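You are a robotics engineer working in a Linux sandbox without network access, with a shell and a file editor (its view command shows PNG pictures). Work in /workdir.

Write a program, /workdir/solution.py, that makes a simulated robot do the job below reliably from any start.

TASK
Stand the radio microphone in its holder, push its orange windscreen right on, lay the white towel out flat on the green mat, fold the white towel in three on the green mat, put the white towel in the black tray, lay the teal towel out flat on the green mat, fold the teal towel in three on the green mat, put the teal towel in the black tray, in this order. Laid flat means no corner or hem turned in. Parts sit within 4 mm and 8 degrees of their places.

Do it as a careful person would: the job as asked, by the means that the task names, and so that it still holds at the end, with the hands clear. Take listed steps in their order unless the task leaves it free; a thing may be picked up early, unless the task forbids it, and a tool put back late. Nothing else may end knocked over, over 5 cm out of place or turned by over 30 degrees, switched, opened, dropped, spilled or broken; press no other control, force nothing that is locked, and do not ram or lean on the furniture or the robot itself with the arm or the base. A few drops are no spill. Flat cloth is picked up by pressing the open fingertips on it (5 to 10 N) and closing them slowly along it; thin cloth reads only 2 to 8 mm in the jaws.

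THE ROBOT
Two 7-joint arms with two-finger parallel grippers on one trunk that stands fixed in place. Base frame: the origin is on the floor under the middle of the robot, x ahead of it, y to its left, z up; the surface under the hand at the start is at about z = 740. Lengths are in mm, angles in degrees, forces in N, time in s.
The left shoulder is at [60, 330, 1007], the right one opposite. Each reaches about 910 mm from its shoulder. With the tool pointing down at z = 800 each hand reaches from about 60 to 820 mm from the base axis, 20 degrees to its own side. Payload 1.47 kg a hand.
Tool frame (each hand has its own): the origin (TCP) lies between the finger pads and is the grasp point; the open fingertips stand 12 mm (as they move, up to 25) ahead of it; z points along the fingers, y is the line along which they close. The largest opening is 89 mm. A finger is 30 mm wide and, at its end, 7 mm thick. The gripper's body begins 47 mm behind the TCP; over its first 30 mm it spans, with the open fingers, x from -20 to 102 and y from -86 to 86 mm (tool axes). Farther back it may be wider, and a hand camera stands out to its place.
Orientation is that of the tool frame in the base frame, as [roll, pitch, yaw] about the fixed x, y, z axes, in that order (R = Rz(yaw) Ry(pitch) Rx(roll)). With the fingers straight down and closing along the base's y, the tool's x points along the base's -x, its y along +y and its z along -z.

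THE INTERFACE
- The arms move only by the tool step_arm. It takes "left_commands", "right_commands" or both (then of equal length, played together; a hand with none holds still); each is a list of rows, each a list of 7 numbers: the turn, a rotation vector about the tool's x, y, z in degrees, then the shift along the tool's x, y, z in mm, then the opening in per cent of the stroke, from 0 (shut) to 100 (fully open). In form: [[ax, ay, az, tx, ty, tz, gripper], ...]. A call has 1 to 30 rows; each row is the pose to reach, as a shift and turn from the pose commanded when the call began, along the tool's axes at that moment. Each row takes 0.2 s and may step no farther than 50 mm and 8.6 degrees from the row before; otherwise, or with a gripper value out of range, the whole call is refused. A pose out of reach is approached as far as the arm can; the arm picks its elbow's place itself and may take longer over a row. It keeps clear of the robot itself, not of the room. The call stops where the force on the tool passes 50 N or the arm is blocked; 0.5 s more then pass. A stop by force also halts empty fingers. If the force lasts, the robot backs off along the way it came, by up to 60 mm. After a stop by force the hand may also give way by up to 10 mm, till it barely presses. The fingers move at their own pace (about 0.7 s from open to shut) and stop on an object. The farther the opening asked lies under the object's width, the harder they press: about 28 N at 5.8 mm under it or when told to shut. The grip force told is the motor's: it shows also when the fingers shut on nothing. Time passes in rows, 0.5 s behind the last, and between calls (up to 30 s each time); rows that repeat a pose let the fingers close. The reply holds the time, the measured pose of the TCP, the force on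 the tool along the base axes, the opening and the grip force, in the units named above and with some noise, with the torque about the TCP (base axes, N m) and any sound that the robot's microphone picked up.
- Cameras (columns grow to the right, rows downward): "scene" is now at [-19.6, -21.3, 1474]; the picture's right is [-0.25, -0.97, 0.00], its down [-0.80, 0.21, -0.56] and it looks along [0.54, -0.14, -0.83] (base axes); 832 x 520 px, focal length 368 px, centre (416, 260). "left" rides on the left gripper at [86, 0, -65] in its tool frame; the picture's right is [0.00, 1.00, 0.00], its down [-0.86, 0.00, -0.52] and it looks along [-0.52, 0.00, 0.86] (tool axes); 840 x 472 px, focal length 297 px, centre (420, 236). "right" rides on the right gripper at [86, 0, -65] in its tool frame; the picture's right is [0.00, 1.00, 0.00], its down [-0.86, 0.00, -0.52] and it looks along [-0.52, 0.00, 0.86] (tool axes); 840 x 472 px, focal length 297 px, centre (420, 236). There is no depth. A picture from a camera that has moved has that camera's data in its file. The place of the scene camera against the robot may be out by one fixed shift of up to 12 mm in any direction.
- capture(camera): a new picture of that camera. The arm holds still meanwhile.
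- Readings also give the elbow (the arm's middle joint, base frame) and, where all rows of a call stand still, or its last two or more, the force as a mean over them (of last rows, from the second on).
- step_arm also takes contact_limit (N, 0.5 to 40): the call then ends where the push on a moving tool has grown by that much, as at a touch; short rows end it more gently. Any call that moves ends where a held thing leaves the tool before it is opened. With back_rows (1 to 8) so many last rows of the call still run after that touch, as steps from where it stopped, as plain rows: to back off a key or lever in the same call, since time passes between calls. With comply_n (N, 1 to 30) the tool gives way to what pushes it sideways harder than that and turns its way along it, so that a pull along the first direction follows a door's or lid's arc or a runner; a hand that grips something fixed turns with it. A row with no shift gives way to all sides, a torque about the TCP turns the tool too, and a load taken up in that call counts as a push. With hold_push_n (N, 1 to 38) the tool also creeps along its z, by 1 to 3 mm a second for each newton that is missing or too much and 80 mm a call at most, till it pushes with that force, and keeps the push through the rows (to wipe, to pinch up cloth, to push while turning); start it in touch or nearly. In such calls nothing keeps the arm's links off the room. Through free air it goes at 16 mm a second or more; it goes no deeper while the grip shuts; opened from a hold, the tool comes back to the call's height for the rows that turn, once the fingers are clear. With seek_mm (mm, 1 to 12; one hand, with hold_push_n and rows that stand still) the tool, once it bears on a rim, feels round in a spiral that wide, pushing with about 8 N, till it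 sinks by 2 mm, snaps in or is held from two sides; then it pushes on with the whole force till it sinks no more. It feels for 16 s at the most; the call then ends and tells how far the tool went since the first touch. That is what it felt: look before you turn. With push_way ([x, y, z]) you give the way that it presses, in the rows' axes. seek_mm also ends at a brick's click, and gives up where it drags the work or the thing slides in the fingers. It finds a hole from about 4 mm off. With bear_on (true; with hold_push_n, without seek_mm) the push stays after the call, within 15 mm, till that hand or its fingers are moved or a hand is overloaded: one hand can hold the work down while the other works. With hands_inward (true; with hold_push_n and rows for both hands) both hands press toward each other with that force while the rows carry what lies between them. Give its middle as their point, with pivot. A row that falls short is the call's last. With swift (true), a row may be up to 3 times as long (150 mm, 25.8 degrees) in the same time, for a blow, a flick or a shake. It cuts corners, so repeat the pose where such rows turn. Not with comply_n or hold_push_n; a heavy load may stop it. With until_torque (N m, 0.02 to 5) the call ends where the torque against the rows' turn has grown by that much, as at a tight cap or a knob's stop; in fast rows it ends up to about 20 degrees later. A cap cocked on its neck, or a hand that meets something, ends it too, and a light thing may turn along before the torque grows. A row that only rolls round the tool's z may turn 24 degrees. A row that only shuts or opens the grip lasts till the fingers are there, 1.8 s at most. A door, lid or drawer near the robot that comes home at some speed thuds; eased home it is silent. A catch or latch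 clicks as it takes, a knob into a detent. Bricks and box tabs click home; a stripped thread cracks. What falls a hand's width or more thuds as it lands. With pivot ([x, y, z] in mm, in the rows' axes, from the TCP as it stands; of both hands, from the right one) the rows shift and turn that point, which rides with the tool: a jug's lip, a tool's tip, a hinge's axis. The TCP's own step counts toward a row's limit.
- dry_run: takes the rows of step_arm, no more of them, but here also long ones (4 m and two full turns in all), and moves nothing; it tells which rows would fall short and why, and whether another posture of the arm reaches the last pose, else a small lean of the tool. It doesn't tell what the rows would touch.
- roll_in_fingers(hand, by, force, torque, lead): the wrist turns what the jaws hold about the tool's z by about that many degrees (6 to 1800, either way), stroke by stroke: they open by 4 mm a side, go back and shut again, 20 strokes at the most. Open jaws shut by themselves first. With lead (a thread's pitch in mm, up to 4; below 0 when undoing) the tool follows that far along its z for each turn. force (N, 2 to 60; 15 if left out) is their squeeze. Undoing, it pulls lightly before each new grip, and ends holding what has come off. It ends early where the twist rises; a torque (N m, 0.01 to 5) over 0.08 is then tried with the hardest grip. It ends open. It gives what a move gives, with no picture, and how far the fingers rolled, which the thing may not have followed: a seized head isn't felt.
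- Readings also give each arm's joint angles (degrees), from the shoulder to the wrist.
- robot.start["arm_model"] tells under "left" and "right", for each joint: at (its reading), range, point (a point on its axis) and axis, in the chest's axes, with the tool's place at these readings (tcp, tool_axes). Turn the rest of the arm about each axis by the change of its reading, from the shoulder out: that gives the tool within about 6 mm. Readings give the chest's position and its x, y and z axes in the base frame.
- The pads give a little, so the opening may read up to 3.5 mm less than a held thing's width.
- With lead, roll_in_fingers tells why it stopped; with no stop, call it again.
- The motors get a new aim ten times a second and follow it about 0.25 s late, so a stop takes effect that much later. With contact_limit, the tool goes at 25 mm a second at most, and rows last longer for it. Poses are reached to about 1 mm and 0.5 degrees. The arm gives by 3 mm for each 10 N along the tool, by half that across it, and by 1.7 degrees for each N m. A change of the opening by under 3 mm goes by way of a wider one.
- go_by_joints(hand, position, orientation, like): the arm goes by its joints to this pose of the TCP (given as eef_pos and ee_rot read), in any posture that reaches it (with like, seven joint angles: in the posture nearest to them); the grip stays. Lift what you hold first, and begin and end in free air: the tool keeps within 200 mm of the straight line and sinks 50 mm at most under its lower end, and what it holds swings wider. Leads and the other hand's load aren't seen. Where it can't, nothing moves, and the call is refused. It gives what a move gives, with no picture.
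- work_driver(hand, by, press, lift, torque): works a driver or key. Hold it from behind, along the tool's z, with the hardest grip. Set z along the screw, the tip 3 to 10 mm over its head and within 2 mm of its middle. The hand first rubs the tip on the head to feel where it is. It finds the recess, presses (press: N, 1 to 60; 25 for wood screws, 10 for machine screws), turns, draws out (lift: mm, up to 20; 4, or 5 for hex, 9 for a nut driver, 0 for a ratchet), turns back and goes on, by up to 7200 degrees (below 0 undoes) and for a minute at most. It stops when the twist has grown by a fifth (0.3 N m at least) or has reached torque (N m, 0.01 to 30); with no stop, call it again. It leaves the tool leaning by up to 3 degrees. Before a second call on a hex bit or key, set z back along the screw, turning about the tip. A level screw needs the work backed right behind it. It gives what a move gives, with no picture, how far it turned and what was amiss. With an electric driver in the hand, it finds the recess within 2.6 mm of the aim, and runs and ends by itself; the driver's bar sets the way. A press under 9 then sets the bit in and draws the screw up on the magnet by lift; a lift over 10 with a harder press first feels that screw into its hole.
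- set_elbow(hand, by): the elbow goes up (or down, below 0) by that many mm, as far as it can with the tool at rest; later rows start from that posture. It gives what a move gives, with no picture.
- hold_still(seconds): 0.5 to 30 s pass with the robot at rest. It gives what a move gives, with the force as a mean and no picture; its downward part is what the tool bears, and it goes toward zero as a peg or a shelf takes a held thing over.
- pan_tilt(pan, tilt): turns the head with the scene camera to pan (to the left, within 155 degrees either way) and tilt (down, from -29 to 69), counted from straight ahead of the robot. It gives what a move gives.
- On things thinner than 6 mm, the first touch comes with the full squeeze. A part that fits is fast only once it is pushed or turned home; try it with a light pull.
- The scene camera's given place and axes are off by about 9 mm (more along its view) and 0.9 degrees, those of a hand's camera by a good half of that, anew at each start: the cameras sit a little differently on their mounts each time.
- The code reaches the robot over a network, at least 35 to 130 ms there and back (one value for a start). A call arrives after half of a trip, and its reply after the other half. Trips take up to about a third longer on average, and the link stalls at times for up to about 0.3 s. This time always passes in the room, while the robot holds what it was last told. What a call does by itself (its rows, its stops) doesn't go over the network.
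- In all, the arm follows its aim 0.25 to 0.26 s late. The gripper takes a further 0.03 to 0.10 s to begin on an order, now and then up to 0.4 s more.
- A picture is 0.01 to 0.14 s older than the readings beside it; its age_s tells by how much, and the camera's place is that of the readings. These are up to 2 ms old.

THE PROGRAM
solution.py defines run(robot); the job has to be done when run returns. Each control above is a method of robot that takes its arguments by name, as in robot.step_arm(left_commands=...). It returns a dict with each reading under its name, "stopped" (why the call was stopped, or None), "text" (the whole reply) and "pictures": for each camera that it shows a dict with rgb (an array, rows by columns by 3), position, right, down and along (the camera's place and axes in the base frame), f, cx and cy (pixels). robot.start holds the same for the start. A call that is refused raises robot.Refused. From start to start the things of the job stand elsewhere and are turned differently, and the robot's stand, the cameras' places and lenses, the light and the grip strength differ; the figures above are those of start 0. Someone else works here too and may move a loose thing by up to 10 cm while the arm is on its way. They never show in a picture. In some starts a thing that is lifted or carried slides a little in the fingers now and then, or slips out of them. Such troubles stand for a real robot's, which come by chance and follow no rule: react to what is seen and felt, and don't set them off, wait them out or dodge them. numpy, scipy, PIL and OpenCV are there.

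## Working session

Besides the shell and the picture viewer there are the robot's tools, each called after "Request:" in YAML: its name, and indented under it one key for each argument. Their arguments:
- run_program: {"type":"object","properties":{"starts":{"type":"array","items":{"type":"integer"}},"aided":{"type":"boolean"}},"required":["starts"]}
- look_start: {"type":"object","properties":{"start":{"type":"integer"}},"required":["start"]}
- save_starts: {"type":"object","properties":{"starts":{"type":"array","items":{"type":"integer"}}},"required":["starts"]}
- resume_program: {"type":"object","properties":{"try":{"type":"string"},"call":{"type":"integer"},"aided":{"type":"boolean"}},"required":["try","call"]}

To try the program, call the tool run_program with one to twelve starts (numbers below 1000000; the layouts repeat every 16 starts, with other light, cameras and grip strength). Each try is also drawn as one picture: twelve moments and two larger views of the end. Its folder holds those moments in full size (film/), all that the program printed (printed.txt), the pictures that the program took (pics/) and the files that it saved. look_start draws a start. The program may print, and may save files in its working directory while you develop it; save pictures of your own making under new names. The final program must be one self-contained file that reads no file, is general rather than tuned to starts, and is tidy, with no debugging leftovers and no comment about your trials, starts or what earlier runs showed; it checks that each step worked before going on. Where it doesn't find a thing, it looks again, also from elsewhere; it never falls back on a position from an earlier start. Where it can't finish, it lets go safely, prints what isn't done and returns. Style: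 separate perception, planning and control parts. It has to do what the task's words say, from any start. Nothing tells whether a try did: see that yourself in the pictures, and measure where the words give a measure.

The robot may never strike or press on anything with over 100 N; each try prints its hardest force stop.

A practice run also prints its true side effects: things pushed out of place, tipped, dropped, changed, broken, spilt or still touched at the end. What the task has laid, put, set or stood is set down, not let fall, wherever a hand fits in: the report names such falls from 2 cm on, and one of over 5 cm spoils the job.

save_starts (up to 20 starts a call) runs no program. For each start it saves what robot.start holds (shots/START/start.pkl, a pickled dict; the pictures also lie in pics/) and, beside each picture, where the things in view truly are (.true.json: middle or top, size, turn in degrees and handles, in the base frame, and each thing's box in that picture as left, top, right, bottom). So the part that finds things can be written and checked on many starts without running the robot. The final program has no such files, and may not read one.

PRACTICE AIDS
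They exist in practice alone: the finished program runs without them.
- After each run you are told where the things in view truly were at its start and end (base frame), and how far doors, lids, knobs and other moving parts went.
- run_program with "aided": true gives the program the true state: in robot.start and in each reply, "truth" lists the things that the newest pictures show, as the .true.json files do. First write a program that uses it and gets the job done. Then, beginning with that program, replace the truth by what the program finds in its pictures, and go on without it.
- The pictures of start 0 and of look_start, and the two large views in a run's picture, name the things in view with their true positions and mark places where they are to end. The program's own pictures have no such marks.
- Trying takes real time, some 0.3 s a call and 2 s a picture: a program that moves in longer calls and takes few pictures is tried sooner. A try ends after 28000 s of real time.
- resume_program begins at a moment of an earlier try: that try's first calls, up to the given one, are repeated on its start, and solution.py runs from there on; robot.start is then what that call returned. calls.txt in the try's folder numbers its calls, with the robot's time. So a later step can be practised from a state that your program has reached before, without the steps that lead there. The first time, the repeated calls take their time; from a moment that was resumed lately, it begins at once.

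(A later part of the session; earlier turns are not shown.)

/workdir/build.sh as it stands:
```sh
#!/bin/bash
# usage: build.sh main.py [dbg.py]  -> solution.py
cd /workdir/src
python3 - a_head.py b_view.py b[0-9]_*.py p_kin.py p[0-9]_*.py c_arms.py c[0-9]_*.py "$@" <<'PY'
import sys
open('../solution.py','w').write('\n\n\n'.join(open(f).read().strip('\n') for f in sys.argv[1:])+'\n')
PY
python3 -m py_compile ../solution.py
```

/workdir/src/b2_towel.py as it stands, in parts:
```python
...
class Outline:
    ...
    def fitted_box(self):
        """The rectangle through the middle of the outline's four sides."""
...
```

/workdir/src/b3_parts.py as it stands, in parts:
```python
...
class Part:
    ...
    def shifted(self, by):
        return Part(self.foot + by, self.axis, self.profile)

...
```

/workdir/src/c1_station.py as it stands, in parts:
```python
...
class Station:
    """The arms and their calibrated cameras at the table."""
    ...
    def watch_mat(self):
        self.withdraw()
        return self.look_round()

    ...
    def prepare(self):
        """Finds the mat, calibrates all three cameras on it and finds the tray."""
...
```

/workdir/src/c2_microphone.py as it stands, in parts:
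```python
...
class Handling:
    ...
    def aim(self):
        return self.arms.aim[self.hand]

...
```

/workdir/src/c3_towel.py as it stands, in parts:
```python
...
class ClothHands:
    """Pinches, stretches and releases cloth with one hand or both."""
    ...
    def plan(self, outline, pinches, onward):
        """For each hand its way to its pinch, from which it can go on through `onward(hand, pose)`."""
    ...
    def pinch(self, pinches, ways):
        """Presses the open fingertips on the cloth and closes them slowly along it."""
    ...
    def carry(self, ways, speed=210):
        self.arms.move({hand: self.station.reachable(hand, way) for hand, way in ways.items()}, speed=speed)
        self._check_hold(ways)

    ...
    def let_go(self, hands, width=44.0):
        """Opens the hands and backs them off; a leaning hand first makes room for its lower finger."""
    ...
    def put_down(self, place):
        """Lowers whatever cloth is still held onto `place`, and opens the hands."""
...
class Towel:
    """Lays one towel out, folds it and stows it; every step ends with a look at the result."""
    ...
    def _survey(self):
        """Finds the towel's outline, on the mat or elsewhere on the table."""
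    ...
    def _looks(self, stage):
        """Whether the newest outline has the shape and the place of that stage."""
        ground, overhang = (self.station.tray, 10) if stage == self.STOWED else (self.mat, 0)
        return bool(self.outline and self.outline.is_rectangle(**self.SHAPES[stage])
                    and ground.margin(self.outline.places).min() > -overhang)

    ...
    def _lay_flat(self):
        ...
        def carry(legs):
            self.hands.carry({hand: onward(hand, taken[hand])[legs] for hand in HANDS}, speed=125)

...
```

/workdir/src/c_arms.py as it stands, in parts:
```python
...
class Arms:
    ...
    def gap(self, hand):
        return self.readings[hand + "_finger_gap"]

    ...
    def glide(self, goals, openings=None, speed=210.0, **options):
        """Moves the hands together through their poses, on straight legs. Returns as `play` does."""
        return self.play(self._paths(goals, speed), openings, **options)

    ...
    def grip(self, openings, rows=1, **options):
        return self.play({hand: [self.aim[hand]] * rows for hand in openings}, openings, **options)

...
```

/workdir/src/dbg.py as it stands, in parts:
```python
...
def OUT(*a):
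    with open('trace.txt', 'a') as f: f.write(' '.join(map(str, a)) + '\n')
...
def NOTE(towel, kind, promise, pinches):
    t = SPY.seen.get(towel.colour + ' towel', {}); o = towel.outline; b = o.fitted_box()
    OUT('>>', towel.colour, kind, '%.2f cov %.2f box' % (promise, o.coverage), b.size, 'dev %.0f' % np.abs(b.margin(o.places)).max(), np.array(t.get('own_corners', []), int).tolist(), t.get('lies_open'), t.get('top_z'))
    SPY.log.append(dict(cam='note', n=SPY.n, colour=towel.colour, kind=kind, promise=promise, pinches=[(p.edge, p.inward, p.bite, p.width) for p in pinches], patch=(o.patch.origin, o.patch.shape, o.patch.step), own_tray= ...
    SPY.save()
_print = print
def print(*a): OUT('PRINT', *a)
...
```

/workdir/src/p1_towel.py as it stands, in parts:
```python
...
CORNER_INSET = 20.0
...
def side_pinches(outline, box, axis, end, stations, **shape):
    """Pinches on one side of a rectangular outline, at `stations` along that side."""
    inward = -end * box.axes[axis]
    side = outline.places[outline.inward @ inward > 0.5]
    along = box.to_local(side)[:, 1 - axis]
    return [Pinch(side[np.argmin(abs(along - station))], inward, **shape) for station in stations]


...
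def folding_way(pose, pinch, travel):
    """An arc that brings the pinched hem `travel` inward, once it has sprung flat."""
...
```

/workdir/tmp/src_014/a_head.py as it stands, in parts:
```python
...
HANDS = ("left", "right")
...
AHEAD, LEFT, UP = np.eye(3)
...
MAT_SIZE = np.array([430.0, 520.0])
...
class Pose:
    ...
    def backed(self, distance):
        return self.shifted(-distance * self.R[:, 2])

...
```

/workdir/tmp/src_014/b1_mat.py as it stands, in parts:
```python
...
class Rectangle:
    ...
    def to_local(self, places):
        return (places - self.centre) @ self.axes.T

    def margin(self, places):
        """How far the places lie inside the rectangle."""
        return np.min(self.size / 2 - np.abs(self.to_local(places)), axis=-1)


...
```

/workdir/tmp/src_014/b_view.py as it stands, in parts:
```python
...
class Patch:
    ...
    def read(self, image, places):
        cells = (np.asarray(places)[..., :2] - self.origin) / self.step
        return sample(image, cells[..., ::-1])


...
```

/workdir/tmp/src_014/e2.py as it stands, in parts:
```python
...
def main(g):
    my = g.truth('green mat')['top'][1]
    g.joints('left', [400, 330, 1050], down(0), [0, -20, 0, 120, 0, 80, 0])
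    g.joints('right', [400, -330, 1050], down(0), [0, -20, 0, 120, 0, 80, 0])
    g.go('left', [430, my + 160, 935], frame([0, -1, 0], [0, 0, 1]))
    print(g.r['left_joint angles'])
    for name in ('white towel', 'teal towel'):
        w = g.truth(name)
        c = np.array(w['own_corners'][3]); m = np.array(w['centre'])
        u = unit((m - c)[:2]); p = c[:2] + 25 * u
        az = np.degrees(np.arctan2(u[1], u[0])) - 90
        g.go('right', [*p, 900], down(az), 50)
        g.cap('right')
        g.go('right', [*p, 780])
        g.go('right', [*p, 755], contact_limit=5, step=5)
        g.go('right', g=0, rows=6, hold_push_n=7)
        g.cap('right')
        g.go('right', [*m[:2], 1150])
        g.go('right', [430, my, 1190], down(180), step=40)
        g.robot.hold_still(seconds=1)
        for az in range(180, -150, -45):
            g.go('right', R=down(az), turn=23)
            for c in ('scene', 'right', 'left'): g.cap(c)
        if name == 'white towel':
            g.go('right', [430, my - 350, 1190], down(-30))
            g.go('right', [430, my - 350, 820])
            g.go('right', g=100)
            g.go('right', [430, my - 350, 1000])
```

```bash
cd /workdir; cat > t19.py <<'EOF'
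import glob,re,sys,numpy as np
for d in sorted(glob.glob('runs/01[345]_*')):
    L=open(d+'/trace.txt').read().splitlines(); I=[i for i,l in enumerate(L) if l.startswith(('>> white','>> teal'))]
    for a,b in zip(I,I[1:]):
        if ' fold 1' in L[a] and float(L[a].split()[5])>.9 and ' fold' in L[b]:
            C0,C1=[np.array(eval(re.search(r'\[\[.*\]\]',L[k])[0])) for k in (a,b)]
            k=np.argsort(C0[:,0]); far=k[2:][np.argsort(-C0[k[2:],1])]; near=k[:2][np.argsort(-C0[k[:2],1])]
            seg=[l for l in L[a:b] if 'step' in l]; j=[i for i,l in enumerate(seg) if 'step5' in l and 'hold_push' in l][0]
            g=lambda l:re.findall(r'gap (\S+)',l); X=lambda l:np.array([float(x) for x in re.findall(r'[LR] \[([\d.]+)',l)])
            var=re.findall(r'VAR (.*)','\n'.join(L[:b]))
            print(d[5:8],d[14:],L[a][3],'w',re.search(r'box \[ *(\d+)',L[b])[1],'drag',(C1-C0)[far,0],'travel',(C1-C0)[near,0],'mid',(X(seg[j-1])-C0[near,0]).round(),*g(seg[j]),'|',*g(seg[j+2]),var[-1:] or '')
EOF
python3 t19.py | sort -k5,5n | awk 'NR<22 || NR%3==0'
```

```text
015 37 t w 180 drag [-18 -14] travel [134 124] mid [ 9. 13.] 8.0/10 6.0/5 | 4.8/3 4.6/20 
014 33 t w 187 drag [-19 -15] travel [175 190] mid [12. 13.] 6.9/4 7.1/5 | 6.5/3 6.2/4 
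015 60 t w 190 drag [-13 -15] travel [179 176] mid [14. 11.] 4.3/26 3.8/28 | 4.3/26 3.8/29 
015 63 t w 190 drag [-15 -14] travel [187 178] mid [12. 13.] 4.3/26 4.4/26 | 4.3/26 4.4/27 
015 51 t w 191 drag [ -8 -15] travel [176 178] mid [ 9. 13.] 6.6/6 6.5/4 | 5.4/4 6.1/5 
014 36 t w 192 drag [-16 -15] travel [178 170] mid [14. 11.] 4.4/24 4.2/26 | 4.4/25 4.2/26 
014 36 t w 192 drag [-17 -13] travel [176 177] mid [12. 13.] 7.3/6 6.9/3 | 6.4/2 6.6/2 
014 39 t w 192 drag [-10 -16] travel [175 178] mid [12. 14.] 6.9/5 6.1/3 | 6.7/4 5.9/3 
014 45 t w 192 drag [-12 -10] travel [172 176] mid [12. 14.] 6.1/5 6.0/7 | 6.1/4 4.2/28 
014 46 t w 192 drag [-17 -13] travel [179 176] mid [13. 12.] 4.0/23 6.4/4 | 4.0/23 6.4/4 
014 47 t w 192 drag [-14 -20] travel [178 177] mid [11. 10.] 6.6/4 6.8/3 | 6.6/3 3.8/25 
015 48 t w 192 drag [-17  -2] travel [175 177] mid [14. 14.] 4.4/27 6.5/4 | 4.4/27 6.5/4 
015 54 t w 192 drag [-13 -20] travel [177 178] mid [11. 14.] 4.3/24 4.3/23 | 4.3/24 4.3/22 
015 59 t w 192 drag [-15 -13] travel [176 178] mid [14. 12.] 4.6/28 4.4/26 | 4.6/28 4.4/25 
014 41 w w 193 drag [-5 -7] travel [168 181] mid [10. 14.] 7.0/3 4.8/25 | 4.3/27 4.5/25 
014 42 t w 193 drag [-15 -13] travel [174 178] mid [10. 15.] 6.4/4 4.3/28 | 6.4/3 4.3/28 
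014 45 w w 193 drag [-18 -10] travel [175 184] mid [10. 12.] 4.9/5 6.3/4 | 4.9/6 5.8/3 
015 58 t w 193 drag [-13  -8] travel [177 171] mid [14. 11.] 6.1/6 6.6/3 | 6.1/6 5.0/18 
015 58 w w 193 drag [ -5 -16] travel [179 176] mid [12. 14.] 6.1/4 6.0/5 | 6.1/4 6.0/4 
013 2 w w 194 drag [-17 -18] travel [187 174] mid [ 9. 12.] 3.8/28 7.4/2 | 3.8/28 4.1/26 ['22 7']
014 33 w w 194 drag [-13 -18] travel [180 179] mid [14. 13.] 6.7/3 4.3/28 | 4.6/28 4.3/28 
015 59 w w 194 drag [-12 -17] travel [177 174] mid [12. 12.] 4.0/26 3.9/28 | 4.0/26 3.9/28 
013 4 w w 195 drag [-16 -18] travel [174 171] mid [13. 12.] 4.1/24 6.2/5 | 4.1/24 4.3/24 ['22 7']
014 42 w w 195 drag [-14 -11] travel [175 176] mid [13. 11.] 4.4/28 4.2/25 | 4.4/28 4.2/26 
015 54 w w 195 drag [-15 -13] travel [171 180] mid [14. 17.] 7.6/3 4.4/22 | 4.5/24 4.4/22 
013 11 w w 196 drag [-13 -14] travel [172 169] mid [11.  9.] 3.9/25 3.8/28 | 3.9/26 3.8/28 ['0 7']
014 43 w w 196 drag [-11 -13] travel [176 170] mid [15. 12.] 4.3/28 4.3/28 | 4.3/28 4.3/28 
015 37 w w 196 drag [-14 -14] travel [175 179] mid [13. 13.] 8.2/12 5.9/3 | 8.2/13 5.9/4 
013 15 w w 197 drag [-13 -15] travel [174 173] mid [15. 12.] 4.7/22 4.6/22 | 4.7/22 4.6/22 ['0 7']
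014 41 t w 198 drag [-16 -10] travel [156 175] mid [ 8. 12.] 2.9/26 4.7/25 | 2.9/25 4.7/25 
013 7 w w 199 drag [-15 -15] travel [172 168] mid [12. 13.] 4.3/28 6.8/2 | 4.3/28 4.2/28 ['0 7']
013 3 w w 201 drag [-16 -13] travel [176 165] mid [11. 11.] 4.2/26 7.3/4 | 4.2/27 4.6/28 ['22 7']
013 5 w w 203 drag [-16  -6] travel [166 162] mid [11. 12.] 3.6/27 5.0/5 | 3.6/28 2.7/28 ['22 0']
015 62 t w 203 drag [ -4 -15] travel [161 176] mid [12. 13.] 8.4/6 4.2/23 | 3.3/22 4.2/23 
013 11 w w 205 drag [-12 -14] travel [165 157] mid [ 9. 10.] 4.4/28 7.1/3 | 4.4/27 3.0/26 ['0 7']
013 5 w w 208 drag [-10  -7] travel [167 142] mid [15.  8.] 6.1/4 4.9/4 | 6.0/4 2.3/28 ['22 0']
```

```bash
cd /workdir; sed -n 305,312p runs/015_start37/calls.txt | cut -c1-120; cat > src/e10.py <<'EOF'
def report(st, tag):
    st.watch_mat(); t = SPY.seen['teal towel']; _print(tag, np.array(t['own_corners'], int).tolist(), t['lies_open'], t['top_z'])
def run(robot):
    st = Station(robot); arms = st.arms; st.mat = Rectangle(np.array([425., -70, 740]), 0., MAT_SIZE); H = ClothHands(st)
    arms.opening = dict.fromkeys(HANDS, 0.0)
    if VAR == 'A': H.let_go(HANDS, 30.0)
    if VAR == 'B':
        arms.grip(dict.fromkeys(HANDS, W0), rows=2)
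        arms.glide({h: arms.aim[h].shifted(SW * AHEAD + RISE * UP) for h in HANDS}, dict.fromkeys(HANDS, W1), speed=50)
        arms.glide({h: arms.aim[h].backed(70) for h in HANDS})
    report(st, VAR)
EOF
echo "VAR='A'" > src/v.py; ./build.sh e10.py dbg.py v.py
```

```text
305 533.8 s step_arm
306 535.5 s step_arm
307 538.4 s step_arm
308 544.4 s step_arm
309 545.8 s step_arm
310 548.4 s step_arm
311 549.5 s hold_still
312 549.7 s capture
```

Request:
resume_program:
  try: "015_start37"
  call: 308
  aided: true

```text
start 37: the program ran to its end; ended at 548 s after 7 calls; force stops 0; side effects: none; picture: runs/016_start37/film.png
truly, at the start (base frame, mm): microphone holder middle [738.0, -189.0, 775.0], turned -77.0 degrees; radio microphone middle [666.0, -117.0, 764.0], turned 166.0 degrees; foam windscreen middle [811.0, -82.0, 773.0], turned 159.0 degrees; white towel middle [400.0, -492.0, 763.0], its own corners [[481.0, -483.0, 767.0], [395.0, -467.0, 743.0], [450.0, -424.0, 766.0], [379.0, -630.0, 745.0]], 25% lying open; green mat top [425.0, -70.0, 740.0], turned 90.0 degrees; stage tray top [373.0, 439.0, 744.0], turned -106.0 degrees; teal towel middle [341.0, -711.0, 756.0], its own corners [[434.0, -751.0, 743.0], [360.0, -692.0, 742.0], [182.0, -614.0, 743.0], [330.0, -859.0, 743.0]], 47% lying open; vocal board middle [704.0, -127.0, 747.0], turned -104.0 degrees
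truly, at the end (base frame, mm): microphone holder middle [738.0, -189.0, 775.0], turned -77.0 degrees; radio microphone middle [738.0, -189.0, 858.0], turned 16.0 degrees; foam windscreen middle [738.0, -189.0, 941.0], turned 177.0 degrees; white towel middle [431.0, 415.0, 754.0], its own corners [[447.0, 556.0, 776.0], [479.0, 330.0, 744.0], [322.0, 276.0, 751.0], [360.0, 563.0, 748.0]], 54% lying open; green mat top [425.0, -70.0, 740.0], turned 90.0 degrees; stage tray top [374.0, 437.0, 744.0], turned -106.0 degrees; teal towel middle [412.0, -36.0, 755.0], its own corners [[377.0, 79.0, 756.0], [416.0, -134.0, 773.0], [388.0, -207.0, 745.0], [339.0, -85.0, 752.0]], 34% lying open; black tray middle [374.0, 437.0, 752.0], turned -106.0 degrees
A [[377, 79, 756], [416, -134, 773], [388, -207, 745], [339, -85, 752]] 0.34 795.0
```

```bash
cd /workdir; cat > src/e11.py <<'EOF'
VARS = [(40, 'plain'), (40, 'narrow'), (40, 'wide'), (30, 'narrow'), (30, 'wide'), (25, 'plain'), (20, 'plain'), (35, 'plain')]
def trial_fold(self, end, travel, bite, how):
    box = self.outline.fitted_box(); arms = self.station.arms
    span = box.size[1] / 2 - CORNER_INSET
    pinches = dict(zip(HANDS, side_pinches(self.outline, box, 0, end, (span, -span), bite=float(bite), width=bite + 4.0)))
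    def onward(hand, pose): return folding_way(pose, pinches[hand], travel)
    approach = self.hands.plan(self.outline, pinches, onward)
    self.hands.pinch(pinches, approach)
    self.hands.carry({hand: onward(hand, approach[hand][-1]) for hand in HANDS}, speed=100)
    gaps = [arms.gap(h) for h in HANDS]
    if how == 'plain': self.hands.let_go(HANDS, 30.0)
    else:
        arms.grip(dict.fromkeys(HANDS, 16.0 if how == 'narrow' else 30.0), rows=2)
        arms.glide({h: arms.aim[h].shifted((30 if how == 'narrow' else 35) * pinches[h].inward + 6 * UP) for h in HANDS}, dict.fromkeys(HANDS, 30.0), speed=50)
        arms.glide({h: arms.aim[h].backed(70) for h in HANDS})
    self._survey()
    t = SPY.seen[self.colour + ' towel']; B = self.outline.fitted_box(); C = np.array(t['own_corners']); x = np.sort(B.to_local(C)[:, 0] + B.size[0] / 2)
    OUT('RES', bite, how, 'w %.0f dev %.0f' % (B.size[0], np.abs(B.margin(self.outline.places)).max()), x.round().astype(int), 'top', t['top_z'] - 740, gaps)
    NOTE(self, 'res', 0, [])
def run(robot):
    st = Station(robot); st.prepare(); T = Towel(st, 'white', 58.); T._survey()
    k = int(st.mounts['scene'][3] * 1000) % len(VARS)
    for bite, how in VARS[k:] + VARS[:k]:
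        if _time.time() - SPY.t0 > 3000: break
        try:
            if not T._looks(T.FLAT): T._lay_flat()
            trial_fold(T, -1, 175., bite, how)
        except Trouble as e:
            OUT('RES', bite, how, 'FAIL', e); T.hands.put_down(T.middle); T._survey()
EOF
./build.sh e11.py dbg.py
```

```text
(no output)
```

Request:
run_program:
  starts: [0,1,2,3,4,6,7,10,11,13,14,15]
  aided: true

```text
start 0: the program ran to its end; ended at 511 s after 294 calls; force stops 0; side effects: none; picture: runs/017_start0/film.png
truly, at the start (base frame, mm): microphone holder middle [769.0, -274.0, 775.0], turned 33.0 degrees; radio microphone middle [673.0, -230.0, 764.0], turned -163.0 degrees; foam windscreen middle [780.0, -15.0, 768.0], turned -12.0 degrees; white towel middle [321.0, -567.0, 760.0], its own corners [[411.0, -573.0, 754.0], [320.0, -543.0, 742.0], [364.0, -501.0, 759.0], [254.0, -696.0, 749.0]], 26% lying open; green mat top [425.0, -170.0, 740.0], turned 90.0 degrees; stage tray top [327.0, 257.0, 744.0], turned -89.0 degrees; teal towel middle [305.0, -814.0, 755.0], its own corners [[398.0, -857.0, 743.0], [323.0, -795.0, 742.0], [163.0, -715.0, 715.0], [284.0, -960.0, 743.0]], 47% lying open; black tray middle [327.0, 257.0, 752.0], turned -89.0 degrees
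truly, at the end (base frame, mm): microphone holder middle [769.0, -274.0, 775.0], turned 33.0 degrees; radio microphone middle [673.0, -230.0, 764.0], turned -163.0 degrees; foam windscreen middle [780.0, -15.0, 768.0], turned -12.0 degrees; white towel middle [448.0, -119.0, 746.0], its own corners [[456.0, -267.0, 759.0], [563.0, -267.0, 743.0], [558.0, 30.0, 743.0], [454.0, 27.0, 756.0]], 67% lying open; green mat top [425.0, -170.0, 740.0], turned 90.0 degrees; stage tray top [327.0, 257.0, 744.0], turned -89.0 degrees; teal towel middle [305.0, -814.0, 755.0], its own corners [[398.0, -857.0, 743.0], [323.0, -795.0, 742.0], [163.0, -715.0, 715.0], [284.0, -960.0, 743.0]], 47% lying open; black tray middle [327.0, 257.0, 752.0], turned -89.0 degrees

start 1: the program ran to its end; ended at 578 s after 330 calls; force stops 0; side effects: none; picture: runs/017_start1/film.png
truly, at the start (base frame, mm): microphone holder middle [760.0, -147.0, 775.0], turned -178.0 degrees; radio microphone middle [661.0, -58.0, 764.0], turned -177.0 degrees; foam windscreen middle [746.0, 51.0, 777.0], turned 30.0 degrees; white towel middle [432.0, -475.0, 763.0], its own corners [[520.0, -468.0, 766.0], [427.0, -446.0, 743.0], [468.0, -409.0, 776.0], [410.0, -614.0, 744.0]], 25% lying open; green mat top [425.0, -70.0, 740.0], turned 90.0 degrees; stage tray top [338.0, 416.0, 744.0], turned -91.0 degrees; teal towel middle [391.0, -767.0, 756.0], its own corners [[487.0, -790.0, 743.0], [404.0, -744.0, 742.0], [221.0, -697.0, 743.0], [409.0, -897.0, 764.0]], 46% lying open; black tray middle [338.0, 416.0, 752.0], turned -91.0 degrees; vocal board middle [700.0, -55.0, 747.0], turned -87.0 degrees
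truly, at the end (base frame, mm): microphone holder middle [760.0, -147.0, 775.0], turned -178.0 degrees; radio microphone middle [661.0, -58.0, 764.0], turned -177.0 degrees; foam windscreen middle [746.0, 51.0, 777.0], turned 30.0 degrees; white towel middle [458.0, -21.0, 745.0], its own corners [[565.0, -171.0, 743.0], [568.0, 127.0, 743.0], [471.0, 126.0, 755.0], [474.0, -165.0, 754.0]], 65% lying open; green mat top [425.0, -70.0, 740.0], turned 90.0 degrees; stage tray top [338.0, 416.0, 744.0], turned -91.0 degrees; teal towel middle [391.0, -767.0, 756.0], its own corners [[487.0, -790.0, 743.0], [404.0, -744.0, 742.0], [221.0, -697.0, 743.0], [409.0, -897.0, 764.0]], 46% lying open

start 2: the program ran to its end; ended at 546 s after 332 calls; force stops 0; side effects: none; picture: runs/017_start2/film.png
truly, at the start (base frame, mm): microphone holder middle [736.0, -153.0, 775.0], turned -86.0 degrees; radio microphone middle [666.0, -120.0, 764.0], turned 180.0 degrees; foam windscreen middle [830.0, -15.0, 765.0], turned -49.0 degrees; white towel middle [417.0, -517.0, 762.0], its own corners [[500.0, -508.0, 769.0], [415.0, -479.0, 742.0], [475.0, -439.0, 743.0], [370.0, -658.0, 750.0]], 26% lying open; green mat top [425.0, -120.0, 740.0], turned 90.0 degrees; stage tray top [384.0, 380.0, 744.0], turned -95.0 degrees; teal towel middle [309.0, -751.0, 754.0], its own corners [[393.0, -810.0, 743.0], [321.0, -743.0, 742.0], [168.0, -621.0, 739.0], [264.0, -895.0, 743.0]], 48% lying open; vocal board middle [705.0, -120.0, 747.0], turned -90.0 degrees; black tray middle [384.0, 380.0, 752.0], turned -95.0 degrees; blue t-shirt middle [795.0, -614.0, 800.0], its own corners (two of the hem, then the upper outer ends) [[705.0, -589.0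, 746.0], [752.0, -605.0, 745.0], [689.0, -636.0, 760.0], [722.0, -653.0, 745.0]], the middle of its top edge [828.0, -633.0, 842.0], 9% lying open; laundry tub middle [785.0, -613.0, 780.0], turned -90.0 degrees
truly, at the end (base frame, mm): microphone holder middle [736.0, -153.0, 775.0], turned -86.0 degrees; radio microphone middle [666.0, -120.0, 764.0], turned 180.0 degrees; foam windscreen middle [830.0, -15.0, 765.0], turned -49.0 degrees; white towel middle [451.0, -75.0, 746.0], its own corners [[458.0, -224.0, 756.0], [566.0, -222.0, 744.0], [563.0, 76.0, 743.0], [453.0, 74.0, 754.0]], 69% lying open; green mat top [425.0, -120.0, 740.0], turned 90.0 degrees; stage tray top [384.0, 380.0, 744.0], turned -95.0 degrees; teal towel middle [309.0, -751.0, 754.0], its own corners [[393.0, -810.0, 743.0], [321.0, -743.0, 742.0], [168.0, -621.0, 739.0], [264.0, -895.0, 743.0]], 48% lying open

start 3: the program ran to its end; ended at 690 s after 368 calls; force stops 0; side effects: none; picture: runs/017_start3/film.png
truly, at the start (base frame, mm): microphone holder middle [764.0, -246.0, 773.0], turned -169.0 degrees; radio microphone middle [666.0, -120.0, 764.0], turned 180.0 degrees; foam windscreen middle [769.0, -47.0, 777.0], turned 125.0 degrees; white towel middle [401.0, -515.0, 763.0], its own corners [[483.0, -507.0, 767.0], [397.0, -489.0, 743.0], [451.0, -446.0, 766.0], [372.0, -652.0, 744.0]], 25% lying open; green mat top [425.0, -120.0, 740.0], turned 90.0 degrees; stage tray top [333.0, 337.0, 744.0], turned -89.0 degrees; teal towel middle [410.0, -824.0, 755.0], its own corners [[500.0, -862.0, 743.0], [427.0, -801.0, 743.0], [253.0, -723.0, 743.0], [401.0, -947.0, 774.0]], 45% lying open; black tray middle [333.0, 337.0, 752.0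], turned -89.0 degrees; vocal board middle [705.0, -120.0, 747.0], turned -90.0 degrees
truly, at the end (base frame, mm): microphone holder middle [764.0, -246.0, 773.0], turned -169.0 degrees; radio microphone middle [666.0, -120.0, 764.0], turned 180.0 degrees; foam windscreen middle [769.0, -47.0, 777.0], turned 125.0 degrees; white towel middle [447.0, -71.0, 746.0], its own corners [[457.0, -221.0, 752.0], [449.0, 74.0, 758.0], [555.0, 80.0, 744.0], [561.0, -218.0, 743.0]], 66% lying open; green mat top [425.0, -120.0, 740.0], turned 90.0 degrees; stage tray top [333.0, 337.0, 744.0], turned -89.0 degrees; teal towel middle [410.0, -824.0, 755.0], its own corners [[500.0, -862.0, 743.0], [427.0, -801.0, 743.0], [253.0, -723.0, 743.0], [401.0, -947.0, 774.0]], 45% lying open; black tray middle [333.0, 337.0, 752.0], turned -89.0 degrees

start 4: the program ran to its end; ended at 578 s after 332 calls; force stops 0; side effects: none; picture: runs/017_start4/film.png
truly, at the start (base frame, mm): microphone holder middle [748.0, -143.0, 775.0], turned 87.0 degrees; radio microphone middle [655.0, -50.0, 764.0], turned 178.0 degrees; foam windscreen middle [724.0, 53.0, 777.0], turned -152.0 degrees; white towel middle [392.0, -494.0, 763.0], its own corners [[489.0, -501.0, 772.0], [398.0, -459.0, 742.0], [441.0, -430.0, 745.0], [307.0, -620.0, 747.0]], 27% lying open; green mat top [425.0, -70.0, 740.0], turned 90.0 degrees; stage tray top [338.0, 406.0, 744.0], turned -87.0 degrees; teal towel middle [434.0, -776.0, 756.0], its own corners [[525.0, -808.0, 743.0], [446.0, -758.0, 743.0], [263.0, -706.0, 743.0], [450.0, -897.0, 772.0]], 45% lying open; black tray middle [338.0, 406.0, 752.0], turned -87.0 degrees; vocal board middle [694.0, -52.0, 747.0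], turned -92.0 degrees; red t-shirt middle [788.0, 418.0, 790.0], its own corners (two of the hem, then the upper outer ends) [[911.0, 422.0, 746.0], [774.0, 408.0, 745.0], [902.0, 478.0, 745.0], [857.0, 361.0, 745.0]], the middle of its top edge [652.0, 451.0, 748.0], 11% lying open; laundry tub middle [785.0, 423.0, 780.0], turned -90.0 degrees
truly, at the end (base frame, mm): microphone holder middle [748.0, -143.0, 775.0], turned 87.0 degrees; radio microphone middle [655.0, -50.0, 764.0], turned 178.0 degrees; foam windscreen middle [724.0, 53.0, 777.0], turned -152.0 degrees; white towel middle [449.0, -19.0, 746.0], its own corners [[455.0, 131.0, 755.0], [454.0, -166.0, 754.0], [562.0, -169.0, 743.0], [563.0, 128.0, 746.0]], 69% lying open; green mat top [425.0, -70.0, 740.0], turned 90.0 degrees; stage tray top [338.0, 406.0, 744.0], turned -87.0 degrees; teal towel middle [434.0, -776.0, 756.0], its own corners [[525.0, -808.0, 743.0], [446.0, -758.0, 743.0], [263.0, -706.0, 743.0], [450.0, -897.0, 772.0]], 45% lying open

start 6: the program ran to its end; ended at 605 s after 345 calls; force stops 0; side effects: none; picture: runs/017_start6/film.png
truly, at the start (base frame, mm): microphone holder middle [754.0, -240.0, 775.0], turned -63.0 degrees; radio microphone middle [663.0, -122.0, 764.0], turned 177.0 degrees; foam windscreen middle [738.0, -16.0, 777.0], turned -113.0 degrees; white towel middle [307.0, -516.0, 762.0], its own corners [[413.0, -522.0, 764.0], [316.0, -483.0, 742.0], [370.0, -459.0, 758.0], [222.0, -644.0, 743.0]], 28% lying open; green mat top [425.0, -120.0, 740.0], turned 90.0 degrees; stage tray top [355.0, 379.0, 744.0], turned -88.0 degrees; teal towel middle [458.0, -805.0, 755.0], its own corners [[551.0, -833.0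, 743.0], [471.0, -783.0, 743.0], [287.0, -739.0, 743.0], [471.0, -947.0, 753.0]], 46% lying open; black tray middle [355.0, 379.0, 752.0], turned -88.0 degrees
truly, at the end (base frame, mm): microphone holder middle [754.0, -240.0, 775.0], turned -63.0 degrees; radio microphone middle [663.0, -122.0, 764.0], turned 177.0 degrees; foam windscreen middle [738.0, -16.0, 777.0], turned -113.0 degrees; white towel middle [448.0, -69.0, 746.0], its own corners [[448.0, 78.0, 749.0], [563.0, 80.0, 743.0], [562.0, -217.0, 749.0], [450.0, -218.0, 758.0]], 71% lying open; green mat top [425.0, -120.0, 740.0], turned 90.0 degrees; stage tray top [355.0, 379.0, 744.0], turned -88.0 degrees; teal towel middle [458.0, -805.0, 755.0], its own corners [[551.0, -833.0, 743.0], [471.0, -783.0, 743.0], [287.0, -739.0, 743.0], [471.0, -947.0, 753.0]], 46% lying open

start 7: the program ran to its end; ended at 566 s after 342 calls; force stops 0; side effects: none; picture: runs/017_start7/film.png
truly, at the start (base frame, mm): microphone holder middle [762.0, -276.0, 775.0], turned -83.0 degrees; radio microphone middle [663.0, -160.0, 764.0], turned 175.0 degrees; foam windscreen middle [769.0, 49.0, 769.0], turned -90.0 degrees; white towel middle [355.0, -576.0, 762.0], its own corners [[464.0, -589.0, 758.0], [364.0, -542.0, 742.0], [415.0, -517.0, 748.0], [311.0, -686.0, 743.0]], 28% lying open; green mat top [425.0, -170.0, 740.0], turned 90.0 degrees; stage tray top [331.0, 279.0, 744.0], turned -91.0 degrees; teal towel middle [454.0, -820.0, 756.0], its own corners [[550.0, -845.0, 743.0], [467.0, -798.0, 742.0], [283.0, -750.0, 743.0], [472.0, -964.0, 743.0]], 45% lying open; vocal board middle [702.0, -163.0, 747.0], turned -95.0 degrees; red t-shirt middle [788.0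, 318.0, 790.0], its own corners (two of the hem, then the upper outer ends) [[911.0, 321.0, 746.0], [774.0, 308.0, 745.0], [902.0, 377.0, 745.0], [857.0, 261.0, 745.0]], the middle of its top edge [652.0, 351.0, 748.0], 11% lying open; black tray middle [331.0, 279.0, 752.0], turned -91.0 degrees
truly, at the end (base frame, mm): microphone holder middle [762.0, -276.0, 775.0], turned -83.0 degrees; radio microphone middle [663.0, -160.0, 764.0], turned 175.0 degrees; foam windscreen middle [768.0, 47.0, 769.0], turned -91.0 degrees; white towel middle [459.0, -126.0, 746.0], its own corners [[464.0, 25.0, 748.0], [562.0, 20.0, 743.0], [567.0, -272.0, 743.0], [501.0, -264.0, 754.0]], 64% lying open; green mat top [425.0, -170.0, 740.0], turned 90.0 degrees; stage tray top [331.0, 279.0, 744.0], turned -91.0 degrees; teal towel middle [454.0, -820.0, 756.0], its own corners [[550.0, -845.0, 743.0], [467.0, -798.0, 742.0], [283.0, -750.0, 743.0], [472.0, -964.0, 743.0]], 45% lying open; black tray middle [331.0, 279.0, 752.0], turned -91.0 degrees

start 10: the program ran to its end; ended at 587 s after 337 calls; force stops 0; side effects: none; picture: runs/017_start10/film.png
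truly, at the start (base frame, mm): microphone holder middle [749.0, -230.0, 773.0], turned 97.0 degrees; radio microphone middle [673.0, -89.0, 764.0], turned 170.0 degrees; foam windscreen middle [822.0, 53.0, 768.0], turned -152.0 degrees; white towel middle [340.0, -496.0, 762.0], its own corners [[443.0, -500.0, 746.0], [344.0, -468.0, 742.0], [383.0, -442.0, 750.0], [278.0, -623.0, 746.0]], 27% lying open; green mat top [425.0, -120.0, 740.0], turned 90.0 degrees; stage tray top [332.0, 360.0, 744.0], turned -91.0 degrees; teal towel middle [361.0, -809.0, 756.0], its own corners [[454.0, -850.0, 743.0], [372.0, -794.0, 742.0], [200.0, -714.0, 743.0], [354.0, -947.0, 759.0]], 47% lying open; black tray middle [332.0, 360.0, 752.0], turned -91.0 degrees
truly, at the end (base frame, mm): microphone holder middle [749.0, -230.0, 773.0], turned 97.0 degrees; radio microphone middle [673.0, -89.0, 764.0], turned 170.0 degrees; foam windscreen middle [822.0, 53.0, 768.0], turned -152.0 degrees; white towel middle [461.0, -70.0, 745.0], its own corners [[568.0, -217.0, 743.0], [570.0, 80.0, 744.0], [482.0, 73.0, 753.0], [474.0, -217.0, 755.0]], 67% lying open; green mat top [425.0, -120.0, 740.0], turned 90.0 degrees; stage tray top [332.0, 360.0, 744.0], turned -91.0 degrees; teal towel middle [361.0, -809.0, 756.0], its own corners [[454.0, -850.0, 743.0], [372.0, -794.0, 742.0], [200.0, -714.0, 743.0], [354.0, -947.0, 759.0]], 47% lying open

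start 11: the program ran to its end; ended at 572 s after 333 calls; force stops 0; side effects: none; picture: runs/017_start11/film.png
truly, at the start (base frame, mm): microphone holder middle [769.0, -202.0, 772.0], turned 137.0 degrees; radio microphone middle [664.0, -80.0, 764.0], turned -172.0 degrees; foam windscreen middle [757.0, 13.0, 777.0], turned -51.0 degrees; white towel middle [428.0, -420.0, 763.0], its own corners [[509.0, -411.0, 772.0], [422.0, -394.0, 743.0], [475.0, -349.0, 765.0], [406.0, -561.0, 744.0]], 26% lying open; green mat top [425.0, -20.0, 740.0], turned 90.0 degrees; stage tray top [437.0, 494.0, 744.0], turned -82.0 degrees; teal towel middle [369.0, -673.0, 755.0], its own corners [[464.0, -702.0, 743.0], [385.0, -650.0, 743.0], [200.0, -598.0, 743.0], [377.0, -820.0, 743.0]], 47% lying open; black tray middle [437.0, 494.0, 752.0], turned -82.0 degrees
truly, at the end (base frame, mm): microphone holder middle [769.0, -202.0, 772.0], turned 137.0 degrees; radio microphone middle [664.0, -80.0, 764.0], turned -172.0 degrees; foam windscreen middle [757.0, 13.0, 777.0], turned -51.0 degrees; white towel middle [454.0, 3.0, 746.0], its own corners [[563.0, -150.0, 743.0], [573.0, 146.0, 747.0], [462.0, 154.0, 754.0], [450.0, -142.0, 758.0]], 69% lying open; green mat top [425.0, -20.0, 740.0], turned 90.0 degrees; stage tray top [437.0, 494.0, 744.0], turned -82.0 degrees; teal towel middle [369.0, -673.0, 755.0], its own corners [[464.0, -702.0, 743.0], [385.0, -650.0, 743.0], [200.0, -598.0, 743.0], [377.0, -820.0, 743.0]], 47% lying open

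start 13: the program ran to its end; ended at 557 s after 316 calls; force stops 0; side effects: none; picture: runs/017_start13/film.png
truly, at the start (base frame, mm): microphone holder middle [798.0, -85.0, 773.0], turned -122.0 degrees; radio microphone middle [671.0, -11.0, 764.0], turned 177.0 degrees; foam windscreen middle [727.0, 168.0, 764.0], turned -53.0 degrees; white towel middle [404.0, -424.0, 762.0], its own corners [[506.0, -424.0, 761.0], [411.0, -390.0, 742.0], [479.0, -375.0, 757.0], [274.0, -517.0, 748.0]], 33% lying open; green mat top [425.0, -20.0, 740.0], turned 90.0 degrees; stage tray top [335.0, 430.0, 744.0], turned -90.0 degrees; teal towel middle [358.0, -650.0, 756.0], its own corners [[448.0, -686.0, 743.0], [375.0, -631.0, 743.0], [196.0, -567.0, 743.0], [354.0, -795.0, 743.0]], 45% lying open; black tray middle [335.0, 430.0, 752.0], turned -90.0 degrees; vocal board middle [711.0, -12.0, 747.0], turned -93.0 degrees
truly, at the end (base frame, mm): microphone holder middle [798.0, -85.0, 773.0], turned -122.0 degrees; radio microphone middle [671.0, -11.0, 764.0], turned 177.0 degrees; foam windscreen middle [727.0, 168.0, 764.0], turned -53.0 degrees; white towel middle [460.0, 3.0, 746.0], its own corners [[563.0, -146.0, 750.0], [472.0, -144.0, 756.0], [483.0, 146.0, 749.0], [571.0, 149.0, 746.0]], 66% lying open; green mat top [425.0, -20.0, 740.0], turned 90.0 degrees; stage tray top [335.0, 430.0, 744.0], turned -90.0 degrees; teal towel middle [358.0, -650.0, 756.0], its own corners [[448.0, -686.0, 743.0], [375.0, -631.0, 743.0], [196.0, -567.0, 743.0], [354.0, -795.0, 743.0]], 45% lying open; black tray middle [335.0, 430.0, 752.0], turned -90.0 degrees

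start 14: the program ran to its end; ended at 585 s after 331 calls; force stops 0; side effects: none; picture: runs/017_start14/film.png
truly, at the start (base frame, mm): microphone holder middle [762.0, -209.0, 775.0], turned 68.0 degrees; radio microphone middle [653.0, -129.0, 764.0], turned -175.0 degrees; foam windscreen middle [848.0, -103.0, 768.0], turned 142.0 degrees; white towel middle [417.0, -500.0, 763.0], its own corners [[522.0, -518.0, 759.0], [412.0, -475.0, 742.0], [467.0, -426.0, 770.0], [401.0, -642.0, 745.0]], 27% lying open; green mat top [425.0, -120.0, 740.0], turned 90.0 degrees; stage tray top [448.0, 395.0, 744.0], turned -91.0 degrees; teal towel middle [425.0, -779.0, 756.0], its own corners [[509.0, -817.0, 743.0], [428.0, -770.0, 742.0], [291.0, -714.0, 743.0], [427.0, -918.0, 743.0]], 41% lying open; black tray middle [448.0, 395.0, 752.0], turned -91.0 degrees; vocal board middle [692.0, -126.0, 747.0], turned -85.0 degrees
truly, at the end (base frame, mm): microphone holder middle [762.0, -209.0, 775.0], turned 68.0 degrees; radio microphone middle [653.0, -129.0, 764.0], turned -175.0 degrees; foam windscreen middle [848.0, -103.0, 768.0], turned 142.0 degrees; white towel middle [451.0, -66.0, 746.0], its own corners [[562.0, -215.0, 743.0], [564.0, 83.0, 744.0], [463.0, 80.0, 749.0], [454.0, -215.0, 760.0]], 69% lying open; green mat top [425.0, -120.0, 740.0], turned 90.0 degrees; stage tray top [448.0, 395.0, 744.0], turned -91.0 degrees; teal towel middle [425.0, -779.0, 756.0], its own corners [[509.0, -817.0, 743.0], [428.0, -770.0, 742.0], [291.0, -714.0, 743.0], [427.0, -918.0, 743.0]], 41% lying open; black tray middle [448.0, 395.0, 752.0], turned -91.0 degrees

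start 15: the program ran to its end; ended at 558 s after 317 calls; force stops 0; side effects: none; picture: runs/017_start15/film.png
truly, at the start (base frame, mm): microphone holder middle [747.0, -134.0, 775.0], turned -104.0 degrees; radio microphone middle [652.0, -73.0, 764.0], turned 174.0 degrees; foam windscreen middle [784.0, 42.0, 773.0], turned 105.0 degrees; white towel middle [401.0, -469.0, 763.0], its own corners [[504.0, -487.0, 753.0], [396.0, -443.0, 743.0], [448.0, -399.0, 767.0], [375.0, -607.0, 747.0]], 27% lying open; green mat top [425.0, -70.0, 740.0], turned 90.0 degrees; stage tray top [396.0, 433.0, 744.0], turned -103.0 degrees; teal towel middle [334.0, -786.0, 756.0], its own corners [[429.0, -827.0, 743.0], [347.0, -773.0, 742.0], [175.0, -691.0, 743.0], [326.0, -897.0, 773.0]], 45% lying open; black tray middle [396.0, 433.0, 752.0], turned -103.0 degrees; vocal board middle [691.0, -77.0, 747.0], turned -96.0 degrees
truly, at the end (base frame, mm): microphone holder middle [747.0, -134.0, 775.0], turned -104.0 degrees; radio microphone middle [652.0, -73.0, 764.0], turned 174.0 degrees; foam windscreen middle [784.0, 42.0, 773.0], turned 105.0 degrees; white towel middle [446.0, -21.0, 746.0], its own corners [[559.0, -171.0, 743.0], [563.0, 128.0, 743.0], [450.0, 127.0, 756.0], [450.0, -170.0, 759.0]], 69% lying open; green mat top [425.0, -70.0, 740.0], turned 90.0 degrees; stage tray top [396.0, 433.0, 744.0], turned -103.0 degrees; teal towel middle [334.0, -786.0, 756.0], its own corners [[429.0, -827.0, 743.0], [347.0, -773.0, 742.0], [175.0, -691.0, 743.0], [326.0, -897.0, 773.0]], 45% lying open; black tray middle [396.0, 433.0, 752.0], turned -103.0 degrees
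```

```bash
cd /workdir; cat runs/017_*/trace.txt | grep -E "^(RES|EXC|PRINT)" | sed -E 's/ \[[0-9.]+, [0-9.]+\]//; s/\[ *([0-9-]+) +([0-9-]+) .*\]/\1,\2/; s/ dev /\//; s/ top /^/' | sort | awk '{k=$2" "$3; $1=$2=$3=""; a[k]=a[k]" |"$0} END{for(k in a) print k, a[k]}' | sed -E 's/ +/ /g; s/\| w /| /g' | sort
```

```text
20 plain | FAIL stopped in row 3 (left hand): the held thing left the tool; the commanded pose is now the measured one | FAIL stopped in row 3 (left hand): the held thing left the tool; the commanded pose is now the measured one | FAIL stopped in row 3 (right hand): the held thing left the tool; the commanded pose is now the measured one | FAIL stopped in row 3 (right hand): the held thing left the tool; the commanded pose is now the measured one | FAIL stopped in row 3 (right hand): the held thing left the tool; the commanded pose is now the measured one | 192/7 82,87^21.0 | 194/7 94,104^21.0 | 196/6 97,99^17.0 | 208/11 85,96^22.0 | 210/3 73,75^18.0 | 211/3 80,82^20.0
25 plain | FAIL stopped in row 3 (left hand): the held thing left the tool; the commanded pose is now the measured one | FAIL the right hand does not hold the towel | 179/3 31,45^24.0 | 179/6 34,39^23.0 | 180/4 98,116^21.0 | 180/5 34,40^24.0 | 189/7 94,115^19.0 | 193/4 100,102^19.0 | 193/6 83,102^19.0 | 194/5 95,104^16.0 | 196/3 82,86^22.0 | 196/5 76,106^19.0
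30 narrow | 193/4 90,91^19.0 | 194/5 86,101^18.0 | 195/4 78,88^22.0 | 195/4 88,91^18.0 | 195/5 89,99^20.0 | 195/7 89,96^20.0 | 196/3 85,88^22.0 | 196/3 87,89^21.0 | 196/5 91,92^18.0 | 196/7 87,87^21.0 | 208/5 82,86^21.0
30 wide | 138/37 -20,-12^33.0 | 194/4 85,96^21.0 | 194/6 90,103^20.0 | 195/3 89,91^20.0 | 195/4 80,92^19.0 | 195/5 86,97^21.0 | 195/7 86,90^20.0 | 196/3 85,88^20.0 | 196/4 83,90^21.0 | 196/4 87,91^20.0 | 196/5 83,94^21.0 | 204/6 82,86^23.0
35 plain | 194/4 86,86^20.0 | 195/3 81,84^25.0 | 195/4 85,87^21.0 | 197/4 85,86^18.0 | 197/7 85,88^22.0 | 198/4 85,86^20.0 | 198/4 85,86^22.0 | 200/5 86,88^22.0 | 202/4 82,87^23.0 | 206/6 85,89^23.0
40 narrow | 195/4 78,97^21.0 | 196/4 81,89^22.0 | 196/5 80,89^22.0 | 197/5 83,85^22.0 | 197/5 86,86^20.0 | 198/3 85,87^22.0 | 199/4 84,86^22.0 | 201/3 84,84^22.0 | 203/6 85,87^22.0 | 204/5 85,87^22.0 | 206/5 87,88^17.0
40 plain | 194/5 84,93^19.0 | 196/3 85,86^22.0 | 199/3 81,83^24.0 | 201/3 80,85^23.0 | 201/4 84,85^20.0 | 201/4 84,85^22.0 | 204/7 82,86^17.0 | 205/5 87,88^23.0 | 207/5 85,88^22.0 | 207/7 88,89^23.0 | 209/5 86,87^22.0
40 wide | 192/9 90,110^20.0 | 193/5 89,97^18.0 | 196/3 84,86^22.0 | 197/3 81,86^22.0 | 199/5 85,86^21.0 | 200/4 84,85^22.0 | 202/4 85,88^21.0 | 202/5 85,86^22.0 | 202/6 83,87^19.0 | 206/6 84,86^22.0 | 208/4 86,86^21.0
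```

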